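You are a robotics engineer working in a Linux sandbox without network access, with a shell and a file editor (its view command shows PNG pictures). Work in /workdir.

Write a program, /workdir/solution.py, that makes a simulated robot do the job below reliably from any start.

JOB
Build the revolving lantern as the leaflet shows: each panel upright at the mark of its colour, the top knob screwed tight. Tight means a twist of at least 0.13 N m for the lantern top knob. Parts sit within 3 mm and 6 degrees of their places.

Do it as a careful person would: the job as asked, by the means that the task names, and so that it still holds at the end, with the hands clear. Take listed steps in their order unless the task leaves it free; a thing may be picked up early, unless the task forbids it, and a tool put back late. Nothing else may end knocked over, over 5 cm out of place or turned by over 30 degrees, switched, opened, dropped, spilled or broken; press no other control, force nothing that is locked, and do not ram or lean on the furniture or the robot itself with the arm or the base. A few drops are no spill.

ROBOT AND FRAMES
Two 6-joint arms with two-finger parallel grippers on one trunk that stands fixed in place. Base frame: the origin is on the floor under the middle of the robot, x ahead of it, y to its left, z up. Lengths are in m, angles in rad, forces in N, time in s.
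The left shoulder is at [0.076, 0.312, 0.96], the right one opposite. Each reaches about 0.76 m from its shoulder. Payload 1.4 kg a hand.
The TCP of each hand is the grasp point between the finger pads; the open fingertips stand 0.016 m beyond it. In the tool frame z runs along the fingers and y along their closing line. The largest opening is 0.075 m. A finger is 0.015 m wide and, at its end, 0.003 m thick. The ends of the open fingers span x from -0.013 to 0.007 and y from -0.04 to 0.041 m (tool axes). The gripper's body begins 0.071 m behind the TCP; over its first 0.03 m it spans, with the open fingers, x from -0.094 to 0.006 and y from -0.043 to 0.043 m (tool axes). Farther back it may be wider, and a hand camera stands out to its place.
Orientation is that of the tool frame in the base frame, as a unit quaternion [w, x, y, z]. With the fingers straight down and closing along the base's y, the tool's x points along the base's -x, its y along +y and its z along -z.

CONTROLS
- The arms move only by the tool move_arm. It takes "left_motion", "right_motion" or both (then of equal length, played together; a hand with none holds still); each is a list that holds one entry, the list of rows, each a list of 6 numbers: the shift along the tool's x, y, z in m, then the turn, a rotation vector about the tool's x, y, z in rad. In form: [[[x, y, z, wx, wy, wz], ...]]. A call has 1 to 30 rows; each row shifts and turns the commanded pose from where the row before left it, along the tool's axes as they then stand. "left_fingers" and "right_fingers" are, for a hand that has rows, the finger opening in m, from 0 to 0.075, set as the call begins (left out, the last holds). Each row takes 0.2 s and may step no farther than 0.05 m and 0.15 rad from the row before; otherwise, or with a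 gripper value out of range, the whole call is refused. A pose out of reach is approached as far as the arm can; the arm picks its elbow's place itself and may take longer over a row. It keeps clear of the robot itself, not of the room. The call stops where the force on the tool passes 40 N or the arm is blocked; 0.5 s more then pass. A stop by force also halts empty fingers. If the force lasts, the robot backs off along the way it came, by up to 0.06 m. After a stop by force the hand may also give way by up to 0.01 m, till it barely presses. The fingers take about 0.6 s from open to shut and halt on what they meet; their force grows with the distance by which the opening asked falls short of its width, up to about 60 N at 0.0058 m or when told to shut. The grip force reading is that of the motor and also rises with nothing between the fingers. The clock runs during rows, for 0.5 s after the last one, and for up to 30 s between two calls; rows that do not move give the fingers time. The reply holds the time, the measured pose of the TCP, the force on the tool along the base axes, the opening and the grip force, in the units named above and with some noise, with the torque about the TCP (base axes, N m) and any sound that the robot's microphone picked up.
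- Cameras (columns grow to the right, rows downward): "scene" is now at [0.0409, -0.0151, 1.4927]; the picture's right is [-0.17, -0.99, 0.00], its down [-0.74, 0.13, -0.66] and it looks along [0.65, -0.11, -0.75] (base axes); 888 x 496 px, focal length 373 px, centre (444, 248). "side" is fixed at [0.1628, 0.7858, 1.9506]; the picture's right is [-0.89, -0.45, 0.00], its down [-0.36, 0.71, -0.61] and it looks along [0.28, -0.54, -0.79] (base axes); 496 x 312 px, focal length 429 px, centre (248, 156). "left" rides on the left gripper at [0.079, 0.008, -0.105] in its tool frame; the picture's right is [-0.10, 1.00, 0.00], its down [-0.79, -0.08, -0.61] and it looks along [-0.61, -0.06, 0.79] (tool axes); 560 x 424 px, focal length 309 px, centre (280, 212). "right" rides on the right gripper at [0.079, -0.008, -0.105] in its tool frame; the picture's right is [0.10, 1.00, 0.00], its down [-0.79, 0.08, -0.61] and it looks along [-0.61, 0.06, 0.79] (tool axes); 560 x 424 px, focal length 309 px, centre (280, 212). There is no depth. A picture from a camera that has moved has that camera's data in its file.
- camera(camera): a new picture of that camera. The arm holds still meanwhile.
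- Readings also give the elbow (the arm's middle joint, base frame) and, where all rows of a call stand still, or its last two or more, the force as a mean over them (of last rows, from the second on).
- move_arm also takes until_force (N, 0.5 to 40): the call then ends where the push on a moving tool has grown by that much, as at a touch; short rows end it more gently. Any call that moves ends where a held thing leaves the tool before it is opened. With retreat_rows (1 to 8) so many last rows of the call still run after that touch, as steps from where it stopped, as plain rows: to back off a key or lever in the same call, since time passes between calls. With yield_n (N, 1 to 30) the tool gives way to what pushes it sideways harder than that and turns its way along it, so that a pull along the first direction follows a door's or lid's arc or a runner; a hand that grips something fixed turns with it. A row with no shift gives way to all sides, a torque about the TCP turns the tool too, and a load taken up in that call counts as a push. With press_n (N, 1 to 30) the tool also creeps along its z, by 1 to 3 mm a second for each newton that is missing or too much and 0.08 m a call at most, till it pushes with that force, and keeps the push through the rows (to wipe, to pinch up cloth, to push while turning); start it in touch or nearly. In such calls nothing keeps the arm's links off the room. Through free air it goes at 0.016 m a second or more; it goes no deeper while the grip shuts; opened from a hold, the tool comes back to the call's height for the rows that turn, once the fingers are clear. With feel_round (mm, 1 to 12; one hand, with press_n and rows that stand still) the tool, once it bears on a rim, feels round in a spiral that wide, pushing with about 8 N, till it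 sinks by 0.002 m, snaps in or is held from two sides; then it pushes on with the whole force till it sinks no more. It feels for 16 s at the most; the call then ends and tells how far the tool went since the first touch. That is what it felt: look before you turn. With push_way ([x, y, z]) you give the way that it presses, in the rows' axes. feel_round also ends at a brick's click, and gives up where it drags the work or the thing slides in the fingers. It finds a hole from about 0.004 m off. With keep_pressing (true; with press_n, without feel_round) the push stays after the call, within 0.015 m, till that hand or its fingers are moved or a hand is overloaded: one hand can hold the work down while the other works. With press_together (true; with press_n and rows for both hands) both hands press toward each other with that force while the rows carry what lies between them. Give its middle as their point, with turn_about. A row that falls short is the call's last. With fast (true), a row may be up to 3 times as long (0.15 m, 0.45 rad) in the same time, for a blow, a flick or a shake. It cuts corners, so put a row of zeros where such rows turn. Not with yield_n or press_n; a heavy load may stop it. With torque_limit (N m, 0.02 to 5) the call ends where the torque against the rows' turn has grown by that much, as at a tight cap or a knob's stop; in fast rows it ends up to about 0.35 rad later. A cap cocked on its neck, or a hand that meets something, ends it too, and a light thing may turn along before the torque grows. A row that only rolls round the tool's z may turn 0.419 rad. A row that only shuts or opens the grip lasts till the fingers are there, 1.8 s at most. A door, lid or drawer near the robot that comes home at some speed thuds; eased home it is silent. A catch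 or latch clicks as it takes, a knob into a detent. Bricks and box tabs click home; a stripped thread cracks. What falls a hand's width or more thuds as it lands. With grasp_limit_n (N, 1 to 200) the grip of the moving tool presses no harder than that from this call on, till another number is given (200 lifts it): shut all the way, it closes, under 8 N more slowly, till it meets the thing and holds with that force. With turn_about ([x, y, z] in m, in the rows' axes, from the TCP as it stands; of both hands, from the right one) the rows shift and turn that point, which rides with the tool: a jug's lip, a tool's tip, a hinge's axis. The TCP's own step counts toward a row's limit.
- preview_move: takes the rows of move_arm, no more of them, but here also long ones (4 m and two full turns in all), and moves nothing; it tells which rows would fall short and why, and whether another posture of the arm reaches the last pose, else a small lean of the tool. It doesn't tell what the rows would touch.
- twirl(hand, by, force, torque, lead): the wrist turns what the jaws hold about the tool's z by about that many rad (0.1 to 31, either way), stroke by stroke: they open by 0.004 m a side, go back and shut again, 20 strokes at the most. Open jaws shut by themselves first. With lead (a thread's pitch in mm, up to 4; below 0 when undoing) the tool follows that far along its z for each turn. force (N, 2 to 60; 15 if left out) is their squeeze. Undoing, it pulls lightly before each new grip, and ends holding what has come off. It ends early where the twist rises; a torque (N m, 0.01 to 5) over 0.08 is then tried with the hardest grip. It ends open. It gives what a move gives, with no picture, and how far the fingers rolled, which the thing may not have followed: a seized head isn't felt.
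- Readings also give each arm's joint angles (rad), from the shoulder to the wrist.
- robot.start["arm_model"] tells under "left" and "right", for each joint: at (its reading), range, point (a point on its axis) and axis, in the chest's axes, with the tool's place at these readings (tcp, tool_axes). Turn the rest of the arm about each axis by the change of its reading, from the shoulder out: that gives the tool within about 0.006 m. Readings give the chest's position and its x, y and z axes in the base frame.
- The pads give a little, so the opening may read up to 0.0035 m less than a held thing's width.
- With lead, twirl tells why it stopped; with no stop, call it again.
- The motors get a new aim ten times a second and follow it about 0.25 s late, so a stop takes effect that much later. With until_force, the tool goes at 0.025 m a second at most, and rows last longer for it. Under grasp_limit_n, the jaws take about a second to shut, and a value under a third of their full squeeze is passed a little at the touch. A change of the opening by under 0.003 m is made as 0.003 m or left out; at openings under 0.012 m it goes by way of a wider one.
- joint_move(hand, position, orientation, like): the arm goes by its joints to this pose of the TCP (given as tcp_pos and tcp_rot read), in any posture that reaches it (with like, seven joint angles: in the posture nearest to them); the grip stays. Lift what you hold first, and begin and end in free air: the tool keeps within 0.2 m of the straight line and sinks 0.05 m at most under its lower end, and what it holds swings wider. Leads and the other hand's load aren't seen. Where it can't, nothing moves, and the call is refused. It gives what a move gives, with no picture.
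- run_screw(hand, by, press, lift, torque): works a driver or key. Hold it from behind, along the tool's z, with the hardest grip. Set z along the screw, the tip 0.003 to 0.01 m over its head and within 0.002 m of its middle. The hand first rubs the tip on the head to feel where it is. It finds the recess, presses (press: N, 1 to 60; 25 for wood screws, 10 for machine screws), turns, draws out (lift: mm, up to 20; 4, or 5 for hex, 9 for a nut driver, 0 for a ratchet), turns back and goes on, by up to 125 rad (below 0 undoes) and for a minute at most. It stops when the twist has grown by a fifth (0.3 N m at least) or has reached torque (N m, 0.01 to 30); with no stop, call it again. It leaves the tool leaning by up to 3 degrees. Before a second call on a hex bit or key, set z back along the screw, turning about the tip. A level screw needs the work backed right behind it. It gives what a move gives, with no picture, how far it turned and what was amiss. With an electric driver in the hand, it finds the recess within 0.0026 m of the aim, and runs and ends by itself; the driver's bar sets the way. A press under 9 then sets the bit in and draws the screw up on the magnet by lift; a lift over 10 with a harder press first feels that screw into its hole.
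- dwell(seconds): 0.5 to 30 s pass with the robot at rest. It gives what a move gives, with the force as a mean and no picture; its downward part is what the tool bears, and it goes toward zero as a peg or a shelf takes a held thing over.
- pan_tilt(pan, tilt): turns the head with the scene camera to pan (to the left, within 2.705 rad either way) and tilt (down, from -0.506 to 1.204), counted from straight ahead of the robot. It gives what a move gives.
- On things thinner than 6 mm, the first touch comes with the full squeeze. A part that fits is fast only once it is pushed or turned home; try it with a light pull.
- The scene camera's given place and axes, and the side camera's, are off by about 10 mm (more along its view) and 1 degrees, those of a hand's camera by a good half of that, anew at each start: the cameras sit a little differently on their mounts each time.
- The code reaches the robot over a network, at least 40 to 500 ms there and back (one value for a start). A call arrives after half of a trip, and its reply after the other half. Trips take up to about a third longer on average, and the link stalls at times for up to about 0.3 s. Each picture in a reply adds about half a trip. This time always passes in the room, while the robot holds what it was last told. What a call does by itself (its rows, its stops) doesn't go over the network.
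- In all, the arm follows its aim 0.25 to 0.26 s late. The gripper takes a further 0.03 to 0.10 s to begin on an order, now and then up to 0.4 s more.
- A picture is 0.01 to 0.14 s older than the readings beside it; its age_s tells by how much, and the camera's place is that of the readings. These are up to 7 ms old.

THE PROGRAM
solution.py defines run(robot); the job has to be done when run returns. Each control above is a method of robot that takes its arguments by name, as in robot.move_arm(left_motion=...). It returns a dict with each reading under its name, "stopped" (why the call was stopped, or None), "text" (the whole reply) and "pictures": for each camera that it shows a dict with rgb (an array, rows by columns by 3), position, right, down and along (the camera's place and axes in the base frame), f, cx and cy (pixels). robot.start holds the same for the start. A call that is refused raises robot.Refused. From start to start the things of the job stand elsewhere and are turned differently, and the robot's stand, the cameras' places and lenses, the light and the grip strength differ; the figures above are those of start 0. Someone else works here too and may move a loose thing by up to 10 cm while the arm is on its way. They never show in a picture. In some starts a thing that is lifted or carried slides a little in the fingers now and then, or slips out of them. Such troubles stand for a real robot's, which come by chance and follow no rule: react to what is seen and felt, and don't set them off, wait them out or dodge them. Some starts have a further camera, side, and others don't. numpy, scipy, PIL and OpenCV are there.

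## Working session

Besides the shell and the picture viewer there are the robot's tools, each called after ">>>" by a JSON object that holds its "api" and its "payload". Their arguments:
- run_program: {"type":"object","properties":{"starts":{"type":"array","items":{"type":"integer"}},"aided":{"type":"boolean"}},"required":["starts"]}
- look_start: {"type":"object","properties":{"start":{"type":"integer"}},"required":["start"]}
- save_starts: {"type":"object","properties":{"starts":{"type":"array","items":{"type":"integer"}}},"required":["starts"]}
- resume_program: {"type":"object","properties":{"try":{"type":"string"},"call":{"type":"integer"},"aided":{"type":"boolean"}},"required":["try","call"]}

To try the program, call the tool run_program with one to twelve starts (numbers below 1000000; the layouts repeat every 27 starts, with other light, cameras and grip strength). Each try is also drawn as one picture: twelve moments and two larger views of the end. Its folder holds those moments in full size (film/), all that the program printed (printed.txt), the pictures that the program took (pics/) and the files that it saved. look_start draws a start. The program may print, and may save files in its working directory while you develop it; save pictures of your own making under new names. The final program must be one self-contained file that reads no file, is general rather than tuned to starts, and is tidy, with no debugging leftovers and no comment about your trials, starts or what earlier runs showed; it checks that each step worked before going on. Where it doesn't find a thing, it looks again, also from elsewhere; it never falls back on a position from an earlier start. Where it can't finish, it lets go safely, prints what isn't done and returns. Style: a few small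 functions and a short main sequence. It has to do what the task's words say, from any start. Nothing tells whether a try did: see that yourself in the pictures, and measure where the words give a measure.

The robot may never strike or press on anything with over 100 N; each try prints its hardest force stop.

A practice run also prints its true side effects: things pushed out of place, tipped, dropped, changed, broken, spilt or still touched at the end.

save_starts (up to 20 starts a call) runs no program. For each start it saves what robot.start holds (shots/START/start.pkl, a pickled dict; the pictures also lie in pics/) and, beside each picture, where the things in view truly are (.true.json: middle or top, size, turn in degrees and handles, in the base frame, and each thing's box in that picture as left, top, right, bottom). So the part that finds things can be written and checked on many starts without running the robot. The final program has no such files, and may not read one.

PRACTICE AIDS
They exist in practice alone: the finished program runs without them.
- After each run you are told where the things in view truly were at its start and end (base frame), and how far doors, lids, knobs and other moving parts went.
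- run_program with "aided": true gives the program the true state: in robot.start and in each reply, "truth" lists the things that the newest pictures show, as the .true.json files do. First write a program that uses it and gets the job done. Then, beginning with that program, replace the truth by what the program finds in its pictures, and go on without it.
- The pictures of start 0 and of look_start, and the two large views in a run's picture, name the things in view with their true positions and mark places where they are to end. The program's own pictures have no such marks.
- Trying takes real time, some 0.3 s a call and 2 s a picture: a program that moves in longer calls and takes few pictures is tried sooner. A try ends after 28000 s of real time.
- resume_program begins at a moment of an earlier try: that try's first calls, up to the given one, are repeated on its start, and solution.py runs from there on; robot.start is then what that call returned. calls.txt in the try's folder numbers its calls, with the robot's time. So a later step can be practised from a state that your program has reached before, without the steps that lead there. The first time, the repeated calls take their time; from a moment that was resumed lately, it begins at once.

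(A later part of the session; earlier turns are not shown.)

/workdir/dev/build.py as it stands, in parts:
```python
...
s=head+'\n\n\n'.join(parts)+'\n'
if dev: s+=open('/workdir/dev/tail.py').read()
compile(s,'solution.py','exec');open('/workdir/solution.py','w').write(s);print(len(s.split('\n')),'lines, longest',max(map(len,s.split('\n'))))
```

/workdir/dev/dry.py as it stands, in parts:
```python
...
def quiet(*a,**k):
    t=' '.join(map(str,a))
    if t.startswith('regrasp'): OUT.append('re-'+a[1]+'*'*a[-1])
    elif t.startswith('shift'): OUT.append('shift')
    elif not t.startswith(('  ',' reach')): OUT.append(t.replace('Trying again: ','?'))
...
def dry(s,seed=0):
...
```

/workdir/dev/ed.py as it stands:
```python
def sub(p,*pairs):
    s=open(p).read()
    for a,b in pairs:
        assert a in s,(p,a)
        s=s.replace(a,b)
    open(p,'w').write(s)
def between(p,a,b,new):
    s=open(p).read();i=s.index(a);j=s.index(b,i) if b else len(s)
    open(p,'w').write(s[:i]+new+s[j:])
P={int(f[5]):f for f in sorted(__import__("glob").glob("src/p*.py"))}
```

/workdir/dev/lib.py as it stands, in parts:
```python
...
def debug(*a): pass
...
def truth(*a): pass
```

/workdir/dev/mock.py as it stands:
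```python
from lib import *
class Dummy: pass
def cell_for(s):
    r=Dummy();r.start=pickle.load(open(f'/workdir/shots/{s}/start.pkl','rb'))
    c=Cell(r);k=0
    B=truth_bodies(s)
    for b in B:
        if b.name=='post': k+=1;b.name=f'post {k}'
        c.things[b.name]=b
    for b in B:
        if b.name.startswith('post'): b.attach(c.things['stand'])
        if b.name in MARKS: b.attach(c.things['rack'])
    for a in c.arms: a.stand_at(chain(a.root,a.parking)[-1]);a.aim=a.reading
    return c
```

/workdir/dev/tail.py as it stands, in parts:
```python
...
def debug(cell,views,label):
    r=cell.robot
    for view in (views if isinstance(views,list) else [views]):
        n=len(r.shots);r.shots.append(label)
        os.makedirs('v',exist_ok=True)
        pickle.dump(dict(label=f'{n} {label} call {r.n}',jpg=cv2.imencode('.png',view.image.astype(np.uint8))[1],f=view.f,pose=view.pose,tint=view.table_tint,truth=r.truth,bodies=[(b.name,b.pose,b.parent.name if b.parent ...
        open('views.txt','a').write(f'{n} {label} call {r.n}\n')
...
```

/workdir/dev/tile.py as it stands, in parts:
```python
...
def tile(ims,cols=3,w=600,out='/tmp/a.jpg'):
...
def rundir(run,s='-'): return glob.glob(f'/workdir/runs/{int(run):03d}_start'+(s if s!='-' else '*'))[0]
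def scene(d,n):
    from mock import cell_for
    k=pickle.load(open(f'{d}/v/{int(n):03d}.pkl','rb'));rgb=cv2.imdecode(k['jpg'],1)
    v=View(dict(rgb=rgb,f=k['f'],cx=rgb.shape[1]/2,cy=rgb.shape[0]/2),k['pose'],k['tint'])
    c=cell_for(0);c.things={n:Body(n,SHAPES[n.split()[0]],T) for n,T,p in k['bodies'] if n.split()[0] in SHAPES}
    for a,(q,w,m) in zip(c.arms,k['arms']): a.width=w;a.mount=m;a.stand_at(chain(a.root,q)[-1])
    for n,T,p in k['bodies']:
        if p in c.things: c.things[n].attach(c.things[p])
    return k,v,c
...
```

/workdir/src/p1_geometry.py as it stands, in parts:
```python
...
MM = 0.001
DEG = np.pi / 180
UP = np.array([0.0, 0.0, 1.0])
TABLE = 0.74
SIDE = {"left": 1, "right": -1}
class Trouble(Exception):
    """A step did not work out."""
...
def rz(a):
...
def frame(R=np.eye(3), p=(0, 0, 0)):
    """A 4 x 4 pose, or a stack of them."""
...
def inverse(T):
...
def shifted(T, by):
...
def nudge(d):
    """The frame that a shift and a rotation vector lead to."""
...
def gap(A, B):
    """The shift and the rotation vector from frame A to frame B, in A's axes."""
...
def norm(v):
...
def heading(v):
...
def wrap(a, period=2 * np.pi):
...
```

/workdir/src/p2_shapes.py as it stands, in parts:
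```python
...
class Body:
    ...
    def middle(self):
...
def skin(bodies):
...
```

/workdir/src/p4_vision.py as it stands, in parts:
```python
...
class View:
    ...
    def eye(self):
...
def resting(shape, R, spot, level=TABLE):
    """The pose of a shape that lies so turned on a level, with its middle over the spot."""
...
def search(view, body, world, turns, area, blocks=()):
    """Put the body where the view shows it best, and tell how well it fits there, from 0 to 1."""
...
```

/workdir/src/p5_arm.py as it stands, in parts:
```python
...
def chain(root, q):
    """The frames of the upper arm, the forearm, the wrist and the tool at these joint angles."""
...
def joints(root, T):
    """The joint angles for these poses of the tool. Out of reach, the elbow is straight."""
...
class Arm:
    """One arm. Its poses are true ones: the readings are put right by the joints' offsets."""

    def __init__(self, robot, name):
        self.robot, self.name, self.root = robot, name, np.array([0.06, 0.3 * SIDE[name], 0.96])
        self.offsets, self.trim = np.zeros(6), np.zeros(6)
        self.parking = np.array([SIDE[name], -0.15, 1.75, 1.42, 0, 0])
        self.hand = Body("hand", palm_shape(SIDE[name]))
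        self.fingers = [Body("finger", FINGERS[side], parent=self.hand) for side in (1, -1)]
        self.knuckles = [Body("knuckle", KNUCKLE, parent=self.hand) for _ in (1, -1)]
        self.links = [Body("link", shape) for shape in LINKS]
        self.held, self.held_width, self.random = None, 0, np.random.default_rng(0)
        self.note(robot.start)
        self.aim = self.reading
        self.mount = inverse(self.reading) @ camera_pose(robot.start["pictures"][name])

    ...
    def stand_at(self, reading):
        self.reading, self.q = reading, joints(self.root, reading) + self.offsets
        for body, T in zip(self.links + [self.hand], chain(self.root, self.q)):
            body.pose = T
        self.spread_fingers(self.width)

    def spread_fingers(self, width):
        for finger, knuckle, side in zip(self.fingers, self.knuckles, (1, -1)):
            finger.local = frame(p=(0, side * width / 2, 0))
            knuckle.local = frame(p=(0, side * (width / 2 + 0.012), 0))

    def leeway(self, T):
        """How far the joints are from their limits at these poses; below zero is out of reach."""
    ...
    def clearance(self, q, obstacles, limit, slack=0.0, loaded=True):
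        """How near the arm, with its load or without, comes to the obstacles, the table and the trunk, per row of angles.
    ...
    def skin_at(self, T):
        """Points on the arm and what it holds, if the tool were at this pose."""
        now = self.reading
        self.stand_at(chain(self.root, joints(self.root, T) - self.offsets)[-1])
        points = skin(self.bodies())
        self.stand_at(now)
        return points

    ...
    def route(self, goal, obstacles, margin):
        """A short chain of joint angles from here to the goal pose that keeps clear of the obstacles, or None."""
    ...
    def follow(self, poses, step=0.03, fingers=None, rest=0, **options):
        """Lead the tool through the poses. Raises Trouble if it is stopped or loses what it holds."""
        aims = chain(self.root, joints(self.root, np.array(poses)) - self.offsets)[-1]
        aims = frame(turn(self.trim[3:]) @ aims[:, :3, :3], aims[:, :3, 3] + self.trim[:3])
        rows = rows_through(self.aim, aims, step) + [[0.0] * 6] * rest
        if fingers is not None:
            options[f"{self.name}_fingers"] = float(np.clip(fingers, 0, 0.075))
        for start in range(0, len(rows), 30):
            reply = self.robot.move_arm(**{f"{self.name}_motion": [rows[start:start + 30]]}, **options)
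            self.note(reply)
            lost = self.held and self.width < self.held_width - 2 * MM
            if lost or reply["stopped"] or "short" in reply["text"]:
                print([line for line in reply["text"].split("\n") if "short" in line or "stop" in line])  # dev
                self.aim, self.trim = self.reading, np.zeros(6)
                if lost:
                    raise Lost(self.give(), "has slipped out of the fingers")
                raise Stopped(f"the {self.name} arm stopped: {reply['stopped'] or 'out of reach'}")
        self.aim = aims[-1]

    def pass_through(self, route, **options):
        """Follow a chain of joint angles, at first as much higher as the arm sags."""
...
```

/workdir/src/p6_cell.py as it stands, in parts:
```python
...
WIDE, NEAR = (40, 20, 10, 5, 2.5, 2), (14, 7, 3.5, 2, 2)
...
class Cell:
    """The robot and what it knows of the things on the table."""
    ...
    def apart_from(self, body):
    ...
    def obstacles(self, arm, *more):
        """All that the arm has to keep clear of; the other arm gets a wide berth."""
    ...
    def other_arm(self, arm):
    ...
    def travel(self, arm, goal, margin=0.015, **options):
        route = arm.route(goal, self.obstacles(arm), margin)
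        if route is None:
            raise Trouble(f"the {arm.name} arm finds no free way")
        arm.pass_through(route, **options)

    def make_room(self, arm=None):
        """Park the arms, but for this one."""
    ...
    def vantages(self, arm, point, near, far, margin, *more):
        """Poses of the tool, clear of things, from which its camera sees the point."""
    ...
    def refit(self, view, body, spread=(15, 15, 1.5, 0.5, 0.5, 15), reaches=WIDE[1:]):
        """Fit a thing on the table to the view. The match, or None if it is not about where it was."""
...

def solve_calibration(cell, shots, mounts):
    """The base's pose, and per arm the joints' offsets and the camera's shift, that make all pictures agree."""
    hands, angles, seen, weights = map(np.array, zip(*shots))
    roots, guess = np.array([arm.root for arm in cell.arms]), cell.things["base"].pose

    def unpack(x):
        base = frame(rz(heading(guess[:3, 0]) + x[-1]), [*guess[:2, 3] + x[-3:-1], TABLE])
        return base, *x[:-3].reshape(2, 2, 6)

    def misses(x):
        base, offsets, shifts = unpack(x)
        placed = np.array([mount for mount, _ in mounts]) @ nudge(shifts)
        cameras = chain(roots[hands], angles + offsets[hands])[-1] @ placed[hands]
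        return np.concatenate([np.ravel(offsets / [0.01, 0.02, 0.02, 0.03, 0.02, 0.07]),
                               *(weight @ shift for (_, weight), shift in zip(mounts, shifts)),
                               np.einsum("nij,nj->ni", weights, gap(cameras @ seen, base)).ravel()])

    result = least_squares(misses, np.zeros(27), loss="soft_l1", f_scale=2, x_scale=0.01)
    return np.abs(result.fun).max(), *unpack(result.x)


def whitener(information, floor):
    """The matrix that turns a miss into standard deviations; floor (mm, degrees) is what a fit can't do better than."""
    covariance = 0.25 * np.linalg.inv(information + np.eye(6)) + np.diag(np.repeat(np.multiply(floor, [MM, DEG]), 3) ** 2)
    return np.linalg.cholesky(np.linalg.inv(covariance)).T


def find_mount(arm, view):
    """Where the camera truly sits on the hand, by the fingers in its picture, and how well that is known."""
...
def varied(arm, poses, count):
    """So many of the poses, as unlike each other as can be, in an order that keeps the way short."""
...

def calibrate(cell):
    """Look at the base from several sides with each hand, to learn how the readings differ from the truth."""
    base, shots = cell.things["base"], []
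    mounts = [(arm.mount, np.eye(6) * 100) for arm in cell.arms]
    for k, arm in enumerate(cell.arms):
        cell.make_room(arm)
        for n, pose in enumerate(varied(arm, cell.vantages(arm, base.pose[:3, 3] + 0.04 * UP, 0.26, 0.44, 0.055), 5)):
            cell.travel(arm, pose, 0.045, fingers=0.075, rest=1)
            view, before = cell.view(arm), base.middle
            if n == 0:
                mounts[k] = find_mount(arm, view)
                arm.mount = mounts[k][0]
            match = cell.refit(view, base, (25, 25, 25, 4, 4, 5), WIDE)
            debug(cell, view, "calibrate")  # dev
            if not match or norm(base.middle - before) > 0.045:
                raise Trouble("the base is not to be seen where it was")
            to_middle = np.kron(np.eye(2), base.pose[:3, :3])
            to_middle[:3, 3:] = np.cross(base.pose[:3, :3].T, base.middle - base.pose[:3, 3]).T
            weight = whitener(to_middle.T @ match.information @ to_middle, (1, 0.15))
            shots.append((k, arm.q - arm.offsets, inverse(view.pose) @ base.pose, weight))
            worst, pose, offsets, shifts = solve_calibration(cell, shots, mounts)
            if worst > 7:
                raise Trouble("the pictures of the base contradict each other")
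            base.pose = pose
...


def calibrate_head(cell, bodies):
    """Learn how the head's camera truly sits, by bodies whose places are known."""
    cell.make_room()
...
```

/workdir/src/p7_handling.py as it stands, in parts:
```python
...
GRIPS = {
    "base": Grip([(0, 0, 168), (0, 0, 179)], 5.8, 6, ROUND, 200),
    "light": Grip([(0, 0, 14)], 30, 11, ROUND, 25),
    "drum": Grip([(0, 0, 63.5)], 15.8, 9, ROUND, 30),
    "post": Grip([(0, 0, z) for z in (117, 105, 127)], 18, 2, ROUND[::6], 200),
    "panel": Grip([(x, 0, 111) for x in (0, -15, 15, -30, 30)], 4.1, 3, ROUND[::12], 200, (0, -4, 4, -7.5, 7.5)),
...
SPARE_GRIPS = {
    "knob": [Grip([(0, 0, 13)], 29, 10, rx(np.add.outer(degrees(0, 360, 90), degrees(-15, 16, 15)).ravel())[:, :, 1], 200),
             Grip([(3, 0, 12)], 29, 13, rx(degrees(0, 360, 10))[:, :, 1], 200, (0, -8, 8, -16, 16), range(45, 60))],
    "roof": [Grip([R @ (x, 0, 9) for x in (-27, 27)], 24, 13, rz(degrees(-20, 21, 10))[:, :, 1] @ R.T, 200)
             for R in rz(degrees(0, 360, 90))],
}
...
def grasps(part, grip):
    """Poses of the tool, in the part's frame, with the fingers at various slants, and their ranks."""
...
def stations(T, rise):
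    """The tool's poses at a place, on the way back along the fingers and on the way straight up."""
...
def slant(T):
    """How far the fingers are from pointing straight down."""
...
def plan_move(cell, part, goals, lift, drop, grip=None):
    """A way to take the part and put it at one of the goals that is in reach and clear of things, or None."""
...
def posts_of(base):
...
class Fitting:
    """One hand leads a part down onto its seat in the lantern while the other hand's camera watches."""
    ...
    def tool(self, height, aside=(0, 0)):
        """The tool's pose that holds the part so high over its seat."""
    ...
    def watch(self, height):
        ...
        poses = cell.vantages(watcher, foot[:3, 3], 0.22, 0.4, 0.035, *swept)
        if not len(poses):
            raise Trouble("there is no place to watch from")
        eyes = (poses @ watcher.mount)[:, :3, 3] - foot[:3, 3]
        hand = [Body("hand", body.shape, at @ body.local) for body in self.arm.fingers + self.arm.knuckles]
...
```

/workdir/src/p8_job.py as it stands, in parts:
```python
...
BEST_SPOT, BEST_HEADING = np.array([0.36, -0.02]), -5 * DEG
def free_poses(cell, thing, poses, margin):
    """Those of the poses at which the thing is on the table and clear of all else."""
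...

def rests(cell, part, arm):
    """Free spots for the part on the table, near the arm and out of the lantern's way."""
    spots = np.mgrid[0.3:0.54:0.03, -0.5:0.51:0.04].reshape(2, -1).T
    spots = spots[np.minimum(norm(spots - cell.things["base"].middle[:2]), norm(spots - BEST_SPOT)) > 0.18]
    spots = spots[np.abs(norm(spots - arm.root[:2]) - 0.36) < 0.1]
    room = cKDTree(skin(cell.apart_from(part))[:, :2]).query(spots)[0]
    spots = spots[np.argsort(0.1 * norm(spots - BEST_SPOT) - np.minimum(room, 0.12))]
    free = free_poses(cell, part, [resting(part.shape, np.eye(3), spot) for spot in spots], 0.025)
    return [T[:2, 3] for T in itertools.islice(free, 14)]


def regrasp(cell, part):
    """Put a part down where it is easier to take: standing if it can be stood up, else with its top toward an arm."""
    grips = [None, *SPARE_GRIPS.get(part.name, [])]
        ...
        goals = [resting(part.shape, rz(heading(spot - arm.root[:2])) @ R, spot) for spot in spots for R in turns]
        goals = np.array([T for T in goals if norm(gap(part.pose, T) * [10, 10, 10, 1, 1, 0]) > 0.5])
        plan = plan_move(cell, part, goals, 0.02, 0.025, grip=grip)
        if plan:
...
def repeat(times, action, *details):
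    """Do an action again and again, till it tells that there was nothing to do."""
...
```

```bash
cd /workdir; cat > /tmp/e4.py <<'EOF'
import sys;sys.path.insert(0,'dev')
from ed import *
sub(P[5],('''    """One arm. Its poses are true ones: the readings are put right by the joints' offsets."""''','''    """One arm. Its poses are true ones: the readings are put right by the joints' offsets and the root's true place."""'''),
('''        self.robot, self.name, self.root = robot, name, np.array([0.06, 0.3 * SIDE[name], 0.96])
''','''        self.robot, self.name = robot, name
        self.root = self.read_root = np.array([0.06, 0.3 * SIDE[name], 0.96])
'''),
("self.reading, self.q = reading, joints(self.root, reading) + self.offsets","self.reading, self.q = reading, joints(self.read_root, reading) + self.offsets"),
('''    def spread_fingers(''','''    def reading_at(self, T):
        """What the arm reads when the tool is truly at these poses."""
        return chain(self.read_root, joints(self.root, T) - self.offsets)[-1]

    def spread_fingers('''),
("self.stand_at(chain(self.root, joints(self.root, T) - self.offsets)[-1])","self.stand_at(self.reading_at(T))"),
("aims = chain(self.root, joints(self.root, np.array(poses)) - self.offsets)[-1]","aims = self.reading_at(np.array(poses))"))
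between(P[6],'def solve_calibration','def whitener','''def solve_calibration(cell, shots, mounts):
    """The base's pose, and per arm the root, the joints' offsets and the camera's mount that make all pictures agree.

    The wrists may be degrees off, yet with the hand straight ahead and down the TCP is within millimetres of its reading.
    """
    hands, angles, seen, weights = map(np.array, zip(*shots))
    read_roots, guess = np.array([arm.read_root for arm in cell.arms]), cell.things["base"].pose
    ahead = np.array([0, 0.2, 1.8, np.pi - 2, 0, 0])

    def unpack(x):
        offsets, shifts = x[:24].reshape(2, 2, 6)
        roots = read_roots + x[24:30].reshape(2, 3)
        roots += (chain(read_roots, ahead)[-1] - chain(read_roots, ahead + offsets)[-1])[:, :3, 3]
        base = frame(rz(heading(guess[:3, 0]) + x[-1]), [*guess[:2, 3] + x[-3:-1], TABLE])
        return base, roots, offsets, np.array([mount for mount, _ in mounts]) @ nudge(shifts)

    def misses(x):
        base, roots, offsets, placed = unpack(x)
        cameras = chain(roots[hands], angles + offsets[hands])[-1] @ placed[hands]
        return np.concatenate([np.ravel(offsets / np.repeat([0.006, 0.06], 3)), x[24:30] / (4 * MM),
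                               *(weight @ shift for (_, weight), shift in zip(mounts, x[12:24].reshape(2, 6))),
                               np.einsum("nij,nj->ni", weights, gap(cameras @ seen, base)).ravel()])

    result = least_squares(misses, np.zeros(33), loss="soft_l1", f_scale=2, x_scale=0.01)
    return np.abs(result.fun).max(), *unpack(result.x)


''')
between(P[6],'def calibrate(cell)','def calibrate_head','''def sighting(cell, view, reach):
    """The base's pose in a camera that may be degrees off, and the matrix that weighs a miss of it."""
    base, spread = cell.things["base"], (25, 25, 25, 4, 4, 5)
    before = base.middle
    match = cell.refit(view, base, spread, WIDE) or cell.search(view, base, reach) and cell.refit(view, base, spread, WIDE)
    debug(cell, view, "calibrate")  # dev
    if not match or norm(base.middle - before) > reach:
        raise Trouble("the base is not to be seen where it was")
    to_middle = np.kron(np.eye(2), base.pose[:3, :3])
    to_middle[:3, 3:] = np.cross(base.pose[:3, :3].T, base.middle - base.pose[:3, 3]).T
    return inverse(view.pose) @ base.pose, whitener(to_middle.T @ match.information @ to_middle, (1, 0.15))


def calibrate(cell):
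    """Look at the base from several sides with each hand, to learn how the readings differ from the truth."""
    base, shots = cell.things["base"], []
    mounts = [(arm.mount, np.eye(6) * 100) for arm in cell.arms]
    for k, arm in enumerate(cell.arms):
        cell.make_room(arm)
        for n, pose in enumerate(varied(arm, cell.vantages(arm, base.pose[:3, 3] + 0.04 * UP, 0.26, 0.44, 0.055), 5)):
            cell.travel(arm, pose, 0.045, fingers=0.075, rest=1)
            view = cell.view(arm)
            if n == 0:
                mounts[k] = find_mount(arm, view)
            shots.append((k, arm.q - arm.offsets, *sighting(cell, view, 0.04 if n else 0.08)))
            worst, pose, *corrections = solve_calibration(cell, shots, mounts)
            if worst > 6:
                raise Trouble("the pictures of the base contradict each other")
            base.pose = pose
            for one, one.root, one.offsets, one.mount in zip(cell.arms, *corrections):
                one.stand_at(one.reading)
    print("calibration", worst.round(1), [((arm.offsets / DEG).round(1), ((arm.root - arm.read_root) * 1e3).round()) for arm in cell.arms], base.pose[:3, 3], heading(base.pose[:3, 0]) / DEG)  # dev
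    truth(cell, "base")  # dev


''')
sub(P[6],('''            for one, one.root, one.offsets, one.mount in zip(cell.arms, *corrections):
''','''            for one, *correction in zip(cell.arms, *corrections):
                one.root, one.offsets, one.mount = correction
'''))
sub('dev/tail.py',("offsets=[a.offsets for a in cell.arms])","offsets=[a.offsets for a in cell.arms],roots=[a.root for a in cell.arms])"))
sub('dev/tile.py',("    for a,(q,w,m) in zip","    for a,r in zip(c.arms,k.get('roots',[])): a.root=a.read_root=r\n    for a,(q,w,m) in zip"))
EOF
python3 /tmp/e4.py; cat > /tmp/t48.py <<'EOF'
import sys;sys.path.insert(0,'/workdir/dev')
from tile import *
from mock import cell_for
import lib
# replay the calibration on saved pictures
for s,ns in (('37',range(5,15)),('37',[1,2,3]),('37',[1,2,10]),('32',range(1,11)),('39',range(1,11)),('43',range(1,11))):
    d=rundir(30,s);k0,_,c0=scene(d,ns[0]-1);c=cell_for(int(s));c.things={'base':c0.things['base']};base=c.things['base']
    shots=[];mounts=[(a.mount,np.eye(6)*100) for a in c.arms];done=set();print(s)
    for n in ns:
        k,v,_=scene(d,n);i=int(np.argmin([norm(chain(c.arms[i].read_root,k['arms'][i][0])[-1][:3,3]-k['pose'][:3,3]) for i in (0,1)]))
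        for j,a in enumerate(c.arms): a.width=k['arms'][j][1];a.stand_at(chain(a.read_root,k['arms'][j][0]-k['offsets'][j])[-1])
        a=c.arms[i];v.pose=a.pose@a.mount;new=i not in done
        if new: mounts[i]=find_mount(a,v);done.add(i)
        b=base.middle
        try: shots.append((i,a.q-a.offsets,*sighting(c,v,.08 if new else .04)))
        except Trouble as e: print(n,e);break
        jump=norm(base.middle-b)
        worst,base.pose,*cor=solve_calibration(c,shots,mounts)
        for one,*x in zip(c.arms,*cor): one.root,one.offsets,one.mount=x;one.stand_at(one.reading)
        t=[t for t in k['truth'] if t['name']=='lantern base'][0]
        print(n,i,f'jump {jump*1e3:.0f} worst {worst:.1f}',((base.pose[:2,3]-t['centre'][:2])*1e3).round(),round(wrap(heading(base.pose[:3,0])-t['yaw']*DEG)/DEG,1),(a.offsets/DEG).round(1),((a.root-a.read_root)*1e3).round())
EOF
cd dev; python3 /tmp/t48.py
```

```text
37
5 0 jump 13 worst 1.7 [-2. -9.] -2.3 [ 0.  -0.  -0.  -5.9 -0.5  3. ] [-25.  -1.   3.]
6 0 jump 5 worst 2.0 [ 1. -6.] -1.0 [ 0.   0.  -0.  -6.8 -0.5  1.2] [-29.   0.   3.]
7 0 jump 0 worst 2.0 [ 2. -6.] -0.6 [-0.  -0.2 -0.1 -6.8 -0.4  0.8] [-29.   1.   2.]
8 0 jump 6 worst 3.8 [ 2. -5.] -0.4 [ 0.   0.  -0.2 -6.9 -0.3  0.6] [-30.   0.   3.]
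9 0 jump 3 worst 4.3 [ 2. -5.] -0.5 [-0.  -0.1 -0.2 -6.8 -0.2  0.6] [-30.   0.   2.]
10 1 jump 9 worst 4.3 [ 2. -1.] -0.4 [-0.1 -0.  -0.  -1.4 -0.2  2.8] [-6. -4. -1.]
11 1 jump 5 worst 4.3 [ 3. -1.] -0.0 [-0.5  0.  -0.  -1.1  0.1  2.2] [-4. -2. -2.]
12 1 jump 3 worst 4.3 [ 3. -1.] -0.1 [-0.4  0.1  0.  -1.3 -0.   2.2] [-5. -2. -2.]
13 1 jump 2 worst 4.5 [ 3. -1.] -0.1 [-0.3  0.3  0.3 -1.7 -0.   2.3] [-5. -3.  2.]
14 1 jump 3 worst 4.3 [ 2. -1.] -0.2 [-0.3  0.3  0.5 -1.8 -0.1  2.4] [-5. -3.  2.]
37
1 0 jump 29 worst 1.9 [-1. -8.] -1.2 [ 0.  -0.  -0.  -6.5 -0.8  2. ] [-28.   1.   3.]
2 0 jump 3 worst 2.0 [ 2. -6.] -0.3 [ 0.  -0.  -0.  -7.  -0.4  1.1] [-30.   0.   3.]
3 the base is not to be seen where it was
37
1 0 jump 29 worst 1.9 [-1. -8.] -1.2 [ 0.  -0.  -0.  -6.5 -0.8  2. ] [-28.   1.   3.]
2 0 jump 3 worst 2.0 [ 2. -6.] -0.3 [ 0.  -0.  -0.  -7.  -0.4  1.1] [-30.   0.   3.]
10 1 jump 79 worst 9.4 [  5. -38.] -1.0 [-0.2 -0.1 -0.  -1.5 -0.4  3.3] [ -6. -38.  -1.]
32
1 0 jump 40 worst 0.9 [ 5. -3.] 0.5 [-0.  -0.  -0.  -0.3  3.1  0.9] [ -1. -10.  -0.]
2 0 jump 2 worst 0.9 [ 6. -2.] 0.7 [-0.   0.1 -0.  -0.5  3.2  0.7] [ -2. -10.  -0.]
3 0 jump 2 worst 0.9 [ 6. -1.] 0.7 [ 0.  -0.   0.  -0.4  3.2  0.7] [ -2. -10.  -0.]
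4 0 jump 2 worst 1.2 [ 6. -1.] 0.6 [ 0.   0.   0.1 -0.4  3.2  0.7] [ -1. -10.  -0.]
5 0 jump 3 worst 2.6 [ 6. -1.] 0.8 [-0.  -0.   0.2 -0.6  3.2  0.6] [ -2. -10.  -0.]
6 1 jump 17 worst 2.5 [4. 3.] 0.7 [-0.  -0.   0.   2.2 -2.1 -2.5] [10.  5. -0.]
7 1 jump 9 worst 2.6 [3. 2.] 0.2 [ 0.6  0.3 -0.   1.2 -2.4 -1.2] [5. 1. 2.]
8 1 jump 3 worst 2.6 [4. 1.] 0.2 [ 0.6  0.1 -0.2  1.5 -2.4 -1.3] [ 5.  2. -1.]
9 1 jump 3 worst 2.6 [4. 1.] 0.2 [ 0.5  0.1 -0.1  1.5 -2.4 -1.2] [ 5.  2. -1.]
10 1 jump 4 worst 2.6 [3. 1.] 0.1 [ 0.7  0.1 -0.   1.4 -2.5 -1. ] [ 5.  2. -1.]
39
1 0 jump 43 worst 0.9 [ 3. -5.] -0.0 [ 0.   0.   0.   3.2  2.5 -1.8] [13. -6. -2.]
2 0 jump 4 worst 2.2 [ 4. -5.] -0.0 [ 0.   0.2 -0.1  3.   2.5 -1.7] [12. -6. -3.]
3 0 jump 3 worst 2.1 [ 5. -6.] -0.0 [-0.   0.1 -0.2  3.2  2.4 -1.7] [13. -6. -5.]
4 0 jump 1 worst 3.8 [ 5. -6.] -0.0 [ 0.   0.1 -0.1  3.1  2.5 -1.7] [12. -6. -5.]
5 0 jump 3 worst 3.3 [ 5. -6.] -0.0 [-0.   0.2 -0.1  3.   2.6 -1.8] [12. -6. -5.]
6 1 jump 11 worst 3.3 [ 4. -3.] -0.1 [ 0.   0.  -0.  -1.2  0.3  1.1] [-4. -5.  1.]
7 1 jump 5 worst 3.3 [ 3. -2.] -0.1 [-0.1 -0.1 -0.1 -1.1  0.4  1. ] [-3. -5. -1.]
8 1 jump 2 worst 4.9 [ 3. -2.] 0.1 [-0.3  0.  -0.  -1.   0.3  0.6] [-1. -3. -0.]
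9 1 jump 3 worst 4.0 [ 4. -2.] 0.3 [-0.5  0.1  0.1 -1.   0.2  0.1] [-1. -2.  1.]
10 1 jump 2 worst 5.2 [ 5. -2.] 0.4 [-0.7  0.3  0.  -0.9  0.1 -0.3] [-1. -0.  1.]
43
1 0 jump 5 worst 0.7 [ 5. -1.] 1.0 [-0.  -0.  -0.  -2.3  1.3  1.6] [-10.  -5.   1.]
2 0 jump 4 worst 2.1 [ 3. -3.] -0.3 [-0.  -0.1 -0.  -1.6  1.1  3. ] [-7. -5. -0.]
3 0 jump 2 worst 2.4 [ 3. -3.] -0.2 [ 0.  -0.1  0.1 -1.8  1.1  2.9] [-7. -5.  1.]
4 0 jump 3 worst 4.4 [ 3. -3.] -0.2 [ 0.  -0.3  0.3 -1.8  1.2  2.9] [-6. -6.  1.]
5 0 jump 4 worst 5.8 [ 2. -3.] -0.2 [-0.  -0.1  0.4 -2.   1.2  2.8] [-7. -6.  2.]
6 1 jump 8 worst 5.8 [ 2. -0.] -0.2 [-0.  -0.   0.   0.5  1.1  0.2] [ 2. -6. -1.]
7 1 jump 2 worst 5.9 [ 1. -1.] -0.4 [ 0.1 -0.   0.1  0.5  0.9  0.4] [ 2. -6. -0.]
8 1 jump 6 worst 5.7 [ 3. -0.] 0.1 [-0.4  0.1 -0.1  0.7  1.4 -0.5] [ 3. -4. -1.]
9 1 jump 3 worst 5.7 [ 3. -0.] 0.1 [-0.3  0.1 -0.   0.6  1.5 -0.5] [ 3. -4. -1.]
10 1 jump 2 worst 5.7 [ 3. -0.] 0.1 [-0.3  0.1 -0.   0.5  1.5 -0.5] [ 3. -4. -1.]
```

```bash
cd /workdir; cat > /tmp/e5.py <<'EOF'
import sys;sys.path.insert(0,'dev')
from ed import *
sub(P[6],("    return np.abs(result.fun).max(), *unpack(result.x)\n",'''    print(" worst", np.abs(result.fun).max().round(1), (result.x[24:30] * 1e3).round())  # dev
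    if np.abs(result.fun).max() > 9 or np.abs(result.x[24:30]).max() > 14 * MM:
        raise Trouble("the pictures of the base contradict each other")
    return unpack(result.x)
'''),('''            worst, pose, *corrections = solve_calibration(cell, shots, mounts)
            if worst > 7:
                raise Trouble("the pictures of the base contradict each other")
            base.pose = pose
'''.replace('> 7','> 6'),'''            base.pose, *corrections = solve_calibration(cell, shots, mounts)
'''),('print("calibration", worst.round(1), ','print("calibration", '))
EOF
python3 /tmp/e5.py; sed -i 's/worst,base.pose,\*cor=/worst=0;base.pose,*cor=/' /tmp/t48.py; python3 dev/build.py dev; cd dev; (OMP_NUM_THREADS=1 timeout 560 python3 dry.py '[0,5,21,22,23,24,25,26,9,16]' > /tmp/dry1.txt 2>&1; cat /tmp/dry1.txt)
```

```text
1993 lines, longest 413
0 edge 0.31: re-knob; shift; at [0.38 0.09] -5; at [0.38 0.09] -5; arc 31 |  | 47s
5 edge 0.37: re-knob*; re-knob; shift; at [0.45 0.07] -5; shift; shift; ?the roof is out of reach.; ?the roof is out of reach.; ?the roof is out of reach.; ?the roof is out of reach.; ?the roof is out of reach.; ?the roof is out of reach.; FAILED roof [0.777 0.324 0.752] |  | 50s
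21 edge 0.37: re-knob*; re-knob; shift; at [ 0.45 -0.12] -5; ?there is no place to watch from.; ?the right arm finds no free way.; ?the right arm finds no free way.; ?the right arm finds no free way.; ?the right arm finds no free way.; ?the right arm finds no free way.; FAILED post 4 [ 0.16  -0.455  1.016] |  | 40s
22 edge 0.36: re-knob; re-knob; shift; at [0.44 0.08] -5; shift; at [ 0.44 -0.08] -5; arc 8 |  | 43s
23 edge 0.25: re-knob*; re-knob; re-knob; re-knob; shift; at [ 0.34 -0.04] -5; re-knob; at [ 0.34 -0.04] -5; arc 31 |  | 46s
24 edge 0.23: re-knob; shift; at [0.32 0.02] -5; ?there is no place to watch from.; at [0.32 0.02] -5; arc 31 |  | 50s
25 edge 0.32: re-knob*; re-knob; shift; at [0.39 0.11] -5; ?there is no place to watch from.; shift; at [ 0.39 -0.1 ] -5; arc 31 |  | 44s
26 edge 0.30: re-knob*; re-knob; shift; at [ 0.37 -0.08] -5; at [ 0.37 -0.08] -5; arc 31 |  | 35s
9 edge 0.31: re-knob*; re-knob; re-knob; re-knob; shift; at [ 0.38 -0.09] -5; re-knob; re-knob; at [ 0.38 -0.09] -5; arc 31 |  | 53s
16 edge 0.37: re-knob*; re-knob; shift; at [0.45 0.09] -5; ?there is no place to watch from.; at [0.45 0.09] -5; arc 8 | green=0.07 knob=0.04 | 47s
```

```bash
cd /workdir; grep -n "roof" runs/030_start32/log.txt | grep -v "^[0-9]*: \[" | cut -c1-150; cat > /tmp/t49.py <<'EOF'
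import sys;sys.path.insert(0,'/workdir/dev')
import dry,lib
from dry import *
W=Fitting.watch
def watch(s,h):
    try: W(s,h)
    except Trouble as e:
        c=s.cell;foot=(s.tool(h)@s.part.local)[:3,3];swept=[s.arm.skin_at(T) for T in stations(s.tool(0),s.top)]
        print(s.part.name,s.arm.name,e,'foot',foot.round(2),'slant',round(slant(s.tool(0))/DEG),'q',(joints(s.arm.root,s.tool(0))/DEG).round())
        for near,far,m,sw in (.22,.4,.035,0),(.22,.4,.035,1),(.22,.4,.02,1),(.22,.5,.035,1),(.35,.55,.035,1),(.35,.55,.025,1): print('  ',near,far,m,sw,[len(c.vantages(s.watcher,foot,near,far,m,*swept[:9*sw])) for _ in range(3)])
        raise
Fitting.watch=watch
T0=Cell.travel
def travel(c,arm,goal,margin=.015,**k):
    try: T0(c,arm,goal,margin,**k)
    except Trouble:
        print('no way',arm.name,sys._getframe(1).f_code.co_name,margin,(arm.q/DEG).round(),(joints(arm.root,goal)/DEG).round(),arm.clearance(np.array([arm.q,joints(arm.root,goal)]),c.obstacles(arm),margin));raise
Cell.travel=travel
for s in eval(sys.argv[1]): print(dry(s))
EOF
cd dev; (OMP_NUM_THREADS=1 python3 /tmp/t49.py '[21,24]' > /tmp/o1.txt & OMP_NUM_THREADS=1 python3 /tmp/t49.py '[25,16]' > /tmp/o2.txt; wait; cat /tmp/o1.txt /tmp/o2.txt)
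```

```text
6: inspect roof True 0.99 [-0.   1.6  0.  -0.2 -0.2 -0.2]
148:regrasp roof left 50 50 lean 0 [0.45 0.5 ] True
149: reach roof left tilt 50 change [-1.2 -1.1 -0.8 -0.4 -0.3 -0.2] 0.92
150: inspect roof True 1.0 [-1.3  1.1 -0.8  0.3  0.1  0.1]
152: reach roof left tilt 20 change [ 0.4  0.8  2.4 -0.2 -0.1 -0.1] 0.91
165:  TRUE roof [ 0. -1.] 180.0 0 [144. 168.]
166:== try_step roof ok: call 628, view 163, 1292 s, cpu 209
post 4 right there is no place to watch from foot [ 0.5  -0.18  0.76] slant 75 q [ -4.  45.  90.  42.  75. -87.]
   0.22 0.4 0.035 0 [0, 0, 0]
   0.22 0.4 0.035 1 [1, 0, 0]
   0.22 0.4 0.02 1 [6, 5, 2]
   0.22 0.5 0.035 1 [2, 4, 1]
   0.35 0.55 0.035 1 [6, 9, 11]
   0.35 0.55 0.025 1 [15, 21, 21]
no way right lead_in 0.012 [-57.  -9. 100.  81.  -0.   0.] [ -4.  42.  88.  47.  75. -87.] [0.012  0.0097]
no way right lead_in 0.012 [-57.  -9. 100.  81.  -0.   0.] [ -4.  42.  88.  47.  75. -87.] [0.012  0.0097]
no way right lead_in 0.012 [-57.  -9. 100.  81.  -0.   0.] [ -4.  42.  88.  47.  75. -87.] [0.012  0.0097]
no way right lead_in 0.012 [-57.  -9. 100.  81.  -0.   0.] [ -4.  42.  88.  47.  75. -87.] [0.012  0.0097]
no way right lead_in 0.012 [-57.  -9. 100.  81.  -0.   0.] [ -4.  42.  88.  47.  75. -87.] [0.012  0.0097]
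21 edge 0.37: re-knob*; re-knob; shift; at [ 0.45 -0.12] -5; ?there is no place to watch from.; ?the right arm finds no free way.; ?the right arm finds no free way.; ?the right arm finds no free way.; ?the right arm finds no free way.; ?the right arm finds no free way.; FAILED post 4 [ 0.16  -0.455  1.016] |  | 97s
drum right there is no place to watch from foot [0.32 0.01 0.87] slant 30 q [ 54.  18. 111.  25. -14.  26.]
   0.22 0.4 0.035 0 [0, 0, 0]
   0.22 0.4 0.035 1 [0, 0, 0]
   0.22 0.4 0.02 1 [4, 3, 7]
   0.22 0.5 0.035 1 [1, 0, 1]
   0.35 0.55 0.035 1 [0, 0, 0]
   0.35 0.55 0.025 1 [0, 0, 0]
24 edge 0.23: re-knob; shift; at [0.32 0.02] -5; ?there is no place to watch from.; at [0.32 0.02] -5; arc 31 |  | 95s
drum left there is no place to watch from foot [0.39 0.11 0.87] slant 35 q [-24.  12. 119.  20. -22.  35.]
   0.22 0.4 0.035 0 [0, 0, 1]
   0.22 0.4 0.035 1 [1, 0, 1]
   0.22 0.4 0.02 1 [7, 4, 7]
   0.22 0.5 0.035 1 [27, 30, 26]
   0.35 0.55 0.035 1 [29, 42, 39]
   0.35 0.55 0.025 1 [57, 34, 34]
25 edge 0.32: re-knob*; re-knob; shift; at [0.39 0.11] -5; ?there is no place to watch from.; shift; at [ 0.39 -0.1 ] -5; arc 31 |  | 82s
blue left there is no place to watch from foot [0.45 0.15 0.9 ] slant 55 q [-29.   5. 141. -19.  20. -15.]
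   0.22 0.4 0.035 0 [0, 0, 1]
   0.22 0.4 0.035 1 [1, 0, 0]
   0.22 0.4 0.02 1 [6, 4, 2]
   0.22 0.5 0.035 1 [28, 29, 25]
   0.35 0.55 0.035 1 [30, 25, 25]
   0.35 0.55 0.025 1 [31, 31, 34]
16 edge 0.37: re-knob*; re-knob; shift; at [0.45 0.09] -5; ?there is no place to watch from.; at [0.45 0.09] -5; arc 8 | green=0.07 knob=0.04 | 79s
```

```bash
cd /workdir; cat > /tmp/t50.py <<'EOF'
import sys;sys.path.insert(0,'/workdir/dev')
import dry,lib
from dry import *
T0=Cell.travel
def travel(c,arm,goal,margin=.015,**k):
    try: T0(c,arm,goal,margin,**k)
    except Trouble:
        ob=c.obstacles(arm);print('goal',goal.round(2),'watcher',c.other_arm(arm).pose[:3,3])
        print({n:b.middle.round(2) for n,b in c.things.items()})
        for up in 0,.02,.04,.07,.1,.15:
            T=shifted(goal,up*UP);print(up,arm.leeway(T).round(2),arm.clearance(joints(arm.root,T[None]),ob,.03))
        for m in .012,.008,.004: print(m,[arm.route(goal,ob,m) is not None for _ in range(3)])
        ob=cKDTree(skin([b for b in c.things.values() if b is not arm.held]));print('no watcher',[arm.route(goal,ob,.012) is not None for _ in range(3)])
        q=np.linspace(arm.q,joints(arm.root,goal),11);print(arm.clearance(q,ob,.03))
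        sys.exit()
Cell.travel=travel
dry(21)
EOF
cd dev; python3 /tmp/t50.py
```

```text
goal [[-0.02 -1.    0.08  0.5 ]
 [-0.26  0.09  0.96 -0.18]
 [-0.97 -0.   -0.26  0.89]
 [ 0.    0.    0.    1.  ]] watcher [ 0.2855 -0.1396  0.9278]
{'light': array([ 0.45, -0.15,  0.77]), 'blue': array([ 0.47, -0.33,  0.8 ]), 'red': array([ 0.57, -0.34,  0.8 ]), 'post 1': array([ 0.51, -0.07,  0.82]), 'post 2': array([ 0.4 , -0.06,  0.82]), 'post 3': array([ 0.39, -0.17,  0.82]), 'post 4': array([ 0.16, -0.45,  1.02]), 'base': array([ 0.45, -0.12,  0.83]), 'roof': array([0.67, 0.27, 0.75]), 'knob': array([ 0.42, -0.46,  0.76]), 'green': array([ 0.52, -0.34,  0.8 ]), 'yellow': array([ 0.42, -0.32,  0.8 ]), 'drum': array([ 0.45, -0.12,  0.84]), 'stand': array([0.47, 0.23, 0.75]), 'rack': array([ 0.5 , -0.34,  0.75])}
0 0.23 [0.0097]
0.02 0.23 [0.0098]
0.04 0.23 [0.01]
0.07 0.23 [0.0243]
0.1 0.23 [0.03]
0.15 0.17 [0.03]
0.012 [False, False, False]
0.008 [True, True, True]
0.004 [True, True, True]
no watcher [False, False, False]
[0.03   0.03   0.03   0.03   0.03   0.03   0.03   0.0015 0.0077 0.0027 0.0097]
```

```bash
cd /workdir; cat > /tmp/e6.py <<'EOF'
import sys;sys.path.insert(0,'dev')
from ed import *
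sub(P[6],('''        route = arm.route(goal, self.obstacles(arm), margin)
        if route is None:
            raise Trouble(f"the {arm.name} arm finds no free way")
        arm.pass_through(route, **options)
''','''        """Take the arm to the goal round all that is in the way, a little closer by it if need be."""
        obstacles = self.obstacles(arm)
        for less in (0, 4 * MM, 7 * MM):
            route = arm.route(goal, obstacles, margin - less)
            if route:
                return arm.pass_through(route, **options)
        raise Trouble(f"the {arm.name} arm finds no free way")
'''))
sub(P[7],('''        if not len(poses):
            raise Trouble("there is no place to watch from")
''','''        if len(poses) < 8:
            cell.make_room(watcher)
            poses = cell.vantages(watcher, foot[:3, 3], 0.22, 0.46, 0.03, *swept)
        if not len(poses):
            raise Trouble("there is no place to watch from")
'''))
EOF
python3 /tmp/e6.py; cat > /tmp/t51.py <<'EOF'
import sys;sys.path.insert(0,'/workdir/dev')
import dry,lib
from dry import *
R0=lib.regrasp
def regrasp(c,part):
    ok=R0(c,part)
    if not ok:
        print({n:b.middle.round(2) for n,b in c.things.items() if not b.parent},heading(part.pose[:3,0])/DEG)
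        for a in c.arms: print(a.name,np.round(rests(c,part,a),2).tolist())
        for g in [GRIPS['roof']]+SPARE_GRIPS['roof']:
            held,_=grasps(part,g);print([a.leeway(stations(part.pose@held,.02)).min(-1).max().round(2) for a in c.arms])
        sys.exit()
    return ok
lib.regrasp=regrasp
dry(5)
EOF
cd dev; python3 /tmp/t51.py
```

```text
{'base': array([ 0.45, -0.11,  0.83]), 'roof': array([0.78, 0.32, 0.75]), 'knob': array([0.42, 0.5 , 0.76]), 'stand': array([0.45, 0.28, 0.75]), 'rack': array([ 0.51, -0.36,  0.75])} -86.0
left []
right []
[np.float64(0.6), np.float64(-0.18)]
[np.float64(-0.18), np.float64(-0.18)]
[np.float64(0.77), np.float64(-0.18)]
[np.float64(-0.18), np.float64(-0.18)]
[np.float64(-0.65), np.float64(-0.18)]
```

View /workdir/shots/32/pics/000_side.png

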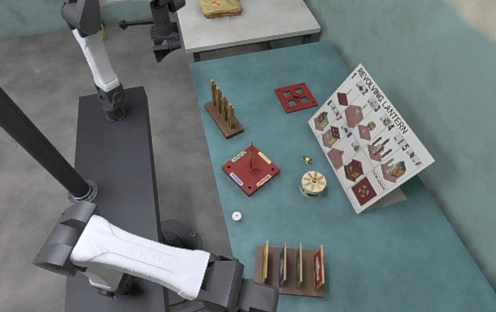

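```bash
cd /workdir; cat > /tmp/e7.py <<'EOF'
import sys;sys.path.insert(0,'dev')
from ed import *
sub(P[8],('''    spots = np.mgrid[0.3:0.54:0.03, -0.5:0.51:0.04].reshape(2, -1).T
    spots = spots[np.minimum(norm(spots - cell.things["base"].middle[:2]), norm(spots - BEST_SPOT)) > 0.18]
''','''    base, spots = cell.things["base"], np.mgrid[0.3:0.54:0.03, -0.5:0.51:0.04].reshape(2, -1).T
    spots = spots[(norm(spots - base.middle[:2]) > 0.18) & (norm(spots - BEST_SPOT) > (0 if posts_of(base) else 0.18))]
'''))
EOF
python3 /tmp/e7.py; python3 dev/build.py dev; cd dev; (OMP_NUM_THREADS=1 timeout 560 python3 dry.py '[5,21,24,25,16,9,23,1,2,3,4,6,7,8]' > /tmp/dry1.txt 2>&1; cat /tmp/dry1.txt)
```

```text
1999 lines, longest 413
5 edge 0.37: re-knob*; re-knob; shift; at [0.45 0.07] -5; shift; shift; ?the roof is out of reach.; ?the roof is out of reach.; ?the roof is out of reach.; ?the roof is out of reach.; ?the roof is out of reach.; ?the roof is out of reach.; FAILED roof [0.777 0.324 0.752] |  | 47s
21 edge 0.37: re-knob*; re-knob; shift; at [ 0.45 -0.12] -5; at [ 0.45 -0.12] -5; arc 13 |  | 39s
24 edge 0.23: re-knob; shift; at [0.32 0.02] -5; at [0.32 0.02] -5; arc 31 |  | 50s
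25 edge 0.32: re-knob*; re-knob; shift; at [0.39 0.11] -5; shift; at [ 0.39 -0.1 ] -5; arc 31 |  | 40s
16 edge 0.37: re-knob*; re-knob; shift; at [0.45 0.09] -5; at [0.45 0.09] -5; arc 8 | green=0.07 knob=0.04 | 43s
9 edge 0.31: re-knob*; re-knob; re-knob; re-knob; shift; at [ 0.38 -0.09] -5; re-knob; re-knob; at [ 0.38 -0.09] -5; arc 31 |  | 50s
23 edge 0.25: re-knob*; re-knob; re-knob; re-knob; shift; at [ 0.34 -0.04] -5; re-knob; at [ 0.34 -0.04] -5; arc 31 |  | 46s
1 edge 0.26: re-knob*; re-knob; shift; at [ 0.35 -0.05] -5; at [ 0.35 -0.05] -5; arc 31 |  | 36s
2 edge 0.30: re-knob; re-knob; re-knob; shift; at [ 0.38 -0.07] -5; at [ 0.38 -0.07] -5; arc 31 |  | 40s
3 edge 0.31: re-knob*; re-knob; shift; at [ 0.38 -0.09] -5; at [ 0.38 -0.09] -5; arc 31 |  | 37s
4 edge 0.22: re-knob; shift; at [ 0.34 -0.04] -5; at [ 0.34 -0.04] -5; arc 31 |  | 52s
6 edge 0.33: re-knob*; re-knob; shift; at [ 0.4  -0.12] -5; at [ 0.4  -0.12] -5; arc 31 |  | 51s
7 edge 0.28: re-knob; re-knob; shift; at [0.35 0.01] -5; shift; at [0.35 0.06] -5; arc 31 |  | 39s
8 edge 0.26: re-knob; shift; at [ 0.34 -0.04] -5; at [ 0.34 -0.04] -5; arc 31 |  | 43s
```

```bash
cd /workdir; cat > /tmp/e8.py <<'EOF'
import sys;sys.path.insert(0,'dev')
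from ed import *
between(P[8],'def rests','def regrasp','''def rests(cell, part, arm):
    """Free spots for the part on the table, near the arm or at least much nearer, and out of the lantern's way."""
    base, spots = cell.things["base"], np.mgrid[0.3:0.66:0.03, -0.5:0.51:0.04].reshape(2, -1).T
    spots = spots[(norm(spots - base.middle[:2]) > 0.18) & (norm(spots - BEST_SPOT) > (0 if posts_of(base) else 0.18))]
    reach = norm(spots - arm.root[:2])
    far = 0.46 if part.name == "knob" else max(norm((part.middle - arm.root)[:2]) - 0.13, 0.46)
    room = cKDTree(skin(cell.apart_from(part))[:, :2]).query(spots)[0]
    order = np.argsort(0.1 * norm(spots - BEST_SPOT) - np.minimum(room, 0.12) + np.maximum(reach - 0.46, 0))
    poses = [resting(part.shape, np.eye(3), spots[i]) for i in order if 0.26 < reach[i] < far]
    return [T[:2, 3] for T in itertools.islice(free_poses(cell, part, poses, 0.025), 14)]


''')
sub(P[8],('''        goals = np.array([T for T in goals if norm(gap(part.pose, T) * [10, 10, 10, 1, 1, 0]) > 0.5])
''','''        goals = [T for T in free_poses(cell, part, goals, 0.012) if norm(gap(part.pose, T) * [10, 10, 10, 1, 1, 0]) > 0.5]
'''),("plan = plan_move(cell, part, goals, 0.02, 0.025, grip=grip)","plan = plan_move(cell, part, np.array(goals), 0.02, 0.025, grip=grip)"))
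EOF
python3 /tmp/e8.py; python3 dev/build.py dev; cd dev; sed -i "s/elif t.startswith('shift'): OUT.append('shift')/elif t.startswith('shift'): OUT.append('shift%s'%(a[1][[0,1,5]]*[100,100,1\/DEG]).round().astype(int))/" dry.py; (OMP_NUM_THREADS=1 timeout 560 python3 dry.py '[5,10,11,12,13,14,15,17,18,19,20,22,0,26]' > /tmp/dry1.txt 2>&1; cat /tmp/dry1.txt)
```

```text
2000 lines, longest 413
5 edge 0.37: re-knob*; re-knob; shift[ -1   7 -32]; at [0.45 0.07] -5; shift[  2 -24   0]; shift[-1  6  0]; re-roof*; at [ 0.45 -0.11] -5; arc 10 | knob=0.05 | 51s
10 edge 0.25: re-knob*; re-knob; shift[10 -1 17]; at [ 0.48 -0.09] -13; shift[ -1 -15   8]; at [ 0.34 -0.04] -5; arc 31 |  | 47s
11 edge 0.29: re-knob*; re-knob; re-knob; re-knob; shift[  6  19 -50]; at [ 0.37 -0.07] -5; re-knob; at [ 0.37 -0.07] -5; arc 31 |  | 44s
12 edge 0.26: re-knob*; re-knob; re-knob; shift[ 8  6 -6]; at [ 0.34 -0.04] -5; at [ 0.34 -0.04] -5; arc 31 |  | 28s
13 edge 0.30: re-knob*; re-knob; shift[  6 -12  -4]; ?the right arm finds no free way.; at [ 0.38 -0.09] -5; at [ 0.38 -0.09] -5; arc 31 |  | 82s
14 edge 0.22: re-knob; re-knob; shift[-15   1 -16]; at [ 0.33 -0.03] -5; at [ 0.33 -0.03] -5; arc 31 |  | 52s
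15 edge 0.31: re-knob*; re-knob; shift[-13 -10 -14]; at [ 0.38 -0.07] -5; at [ 0.38 -0.07] -5; arc 31 |  | 57s
17 edge 0.32: re-knob; re-knob; shift[ 9 -8 16]; at [ 0.39 -0.11] -5; at [ 0.39 -0.11] -5; arc 31 |  | 40s
18 edge 0.27: re-knob*; re-knob; re-light; shift[  1  24 -29]; at [0.35 0.05] -5; at [0.35 0.05] -5; arc 31 |  | 51s
19 edge 0.20: re-knob; shift[-14 -25   6]; ?the left arm finds no free way.; at [ 0.34 -0.04] -5; at [ 0.34 -0.04] -5; arc 31 |  | 105s
20 edge 0.26: re-knob; re-knob; shift[ 4 11 -8]; re-light; at [ 0.35 -0.05] -5; at [ 0.35 -0.05] -5; arc 31 |  | 40s
22 edge 0.36: re-knob; re-knob; shift[  0 -11 -10]; at [0.44 0.08] -5; shift[15  1  0]; at [ 0.44 -0.08] -5; arc 8 |  | 45s
0 edge 0.31: re-knob; shift[ -7  -8 -33]; at [0.38 0.09] -5; at [0.38 0.09] -5; arc 31 |  | 51s
26 edge 0.30: re-knob*; re-knob; shift[-17   6  44]; at [ 0.37 -0.08] -5; at [ 0.37 -0.08] -5; arc 31 |  | 35s
```

```bash
cd /workdir; python3 dev/build.py dev; cat > /tmp/t52.py <<'EOF'
import sys;sys.path.insert(0,'/workdir/dev')
import dry,lib
from dry import *
T0=Cell.travel
def travel(c,arm,goal,margin=.015,**k):
    try: T0(c,arm,goal,margin,**k)
    except Trouble:
        print('no way',arm.name,sys._getframe(1).f_code.co_name,arm.held and arm.held.name,margin,(arm.q/DEG).round(),(joints(arm.root,goal)/DEG).round(),arm.clearance(np.array([arm.q,joints(arm.root,goal)]),c.obstacles(arm),margin),goal[:3,3],'other',(c.other_arm(arm).q/DEG).round(),c.other_arm(arm).pose[:3,3]);raise
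Cell.travel=travel
for s in eval(sys.argv[1]): print(dry(s))
EOF
cd dev; (OMP_NUM_THREADS=1 python3 /tmp/t52.py '[13]' > /tmp/o1.txt & OMP_NUM_THREADS=1 python3 /tmp/t52.py '[19]' > /tmp/o2.txt; wait; cat /tmp/o1.txt /tmp/o2.txt)
```

```text
2000 lines, longest 413
no way right lead_in light 0.012 [ 68.  66.  54.  29. -34.  43.] [ 50.  22. 127.  11. -42.  63.] [0.012  0.0064] [ 0.3468 -0.0851  0.8048] other [-32.  25.  95.  50. -31.  80.] [0.3863 0.0426 0.8974]
13 edge 0.30: re-knob*; re-knob; shift[  6 -12  -4]; ?the right arm finds no free way.; at [ 0.38 -0.09] -5; at [ 0.38 -0.09] -5; arc 31 |  | 84s
no way left lead_in light 0.012 [ -16.   66.   55.   51.  -24. -109.] [-67.  52.  77.  52.  25.  87.] [0.012  0.0049] [ 0.3355 -0.0729  0.807 ] other [ 20.  24.  82.  80.  18. -63.] [ 0.3683 -0.1706  0.9484]
19 edge 0.20: re-knob; shift[-14 -25   6]; ?the left arm finds no free way.; at [ 0.34 -0.04] -5; at [ 0.34 -0.04] -5; arc 31 |  | 105s
```

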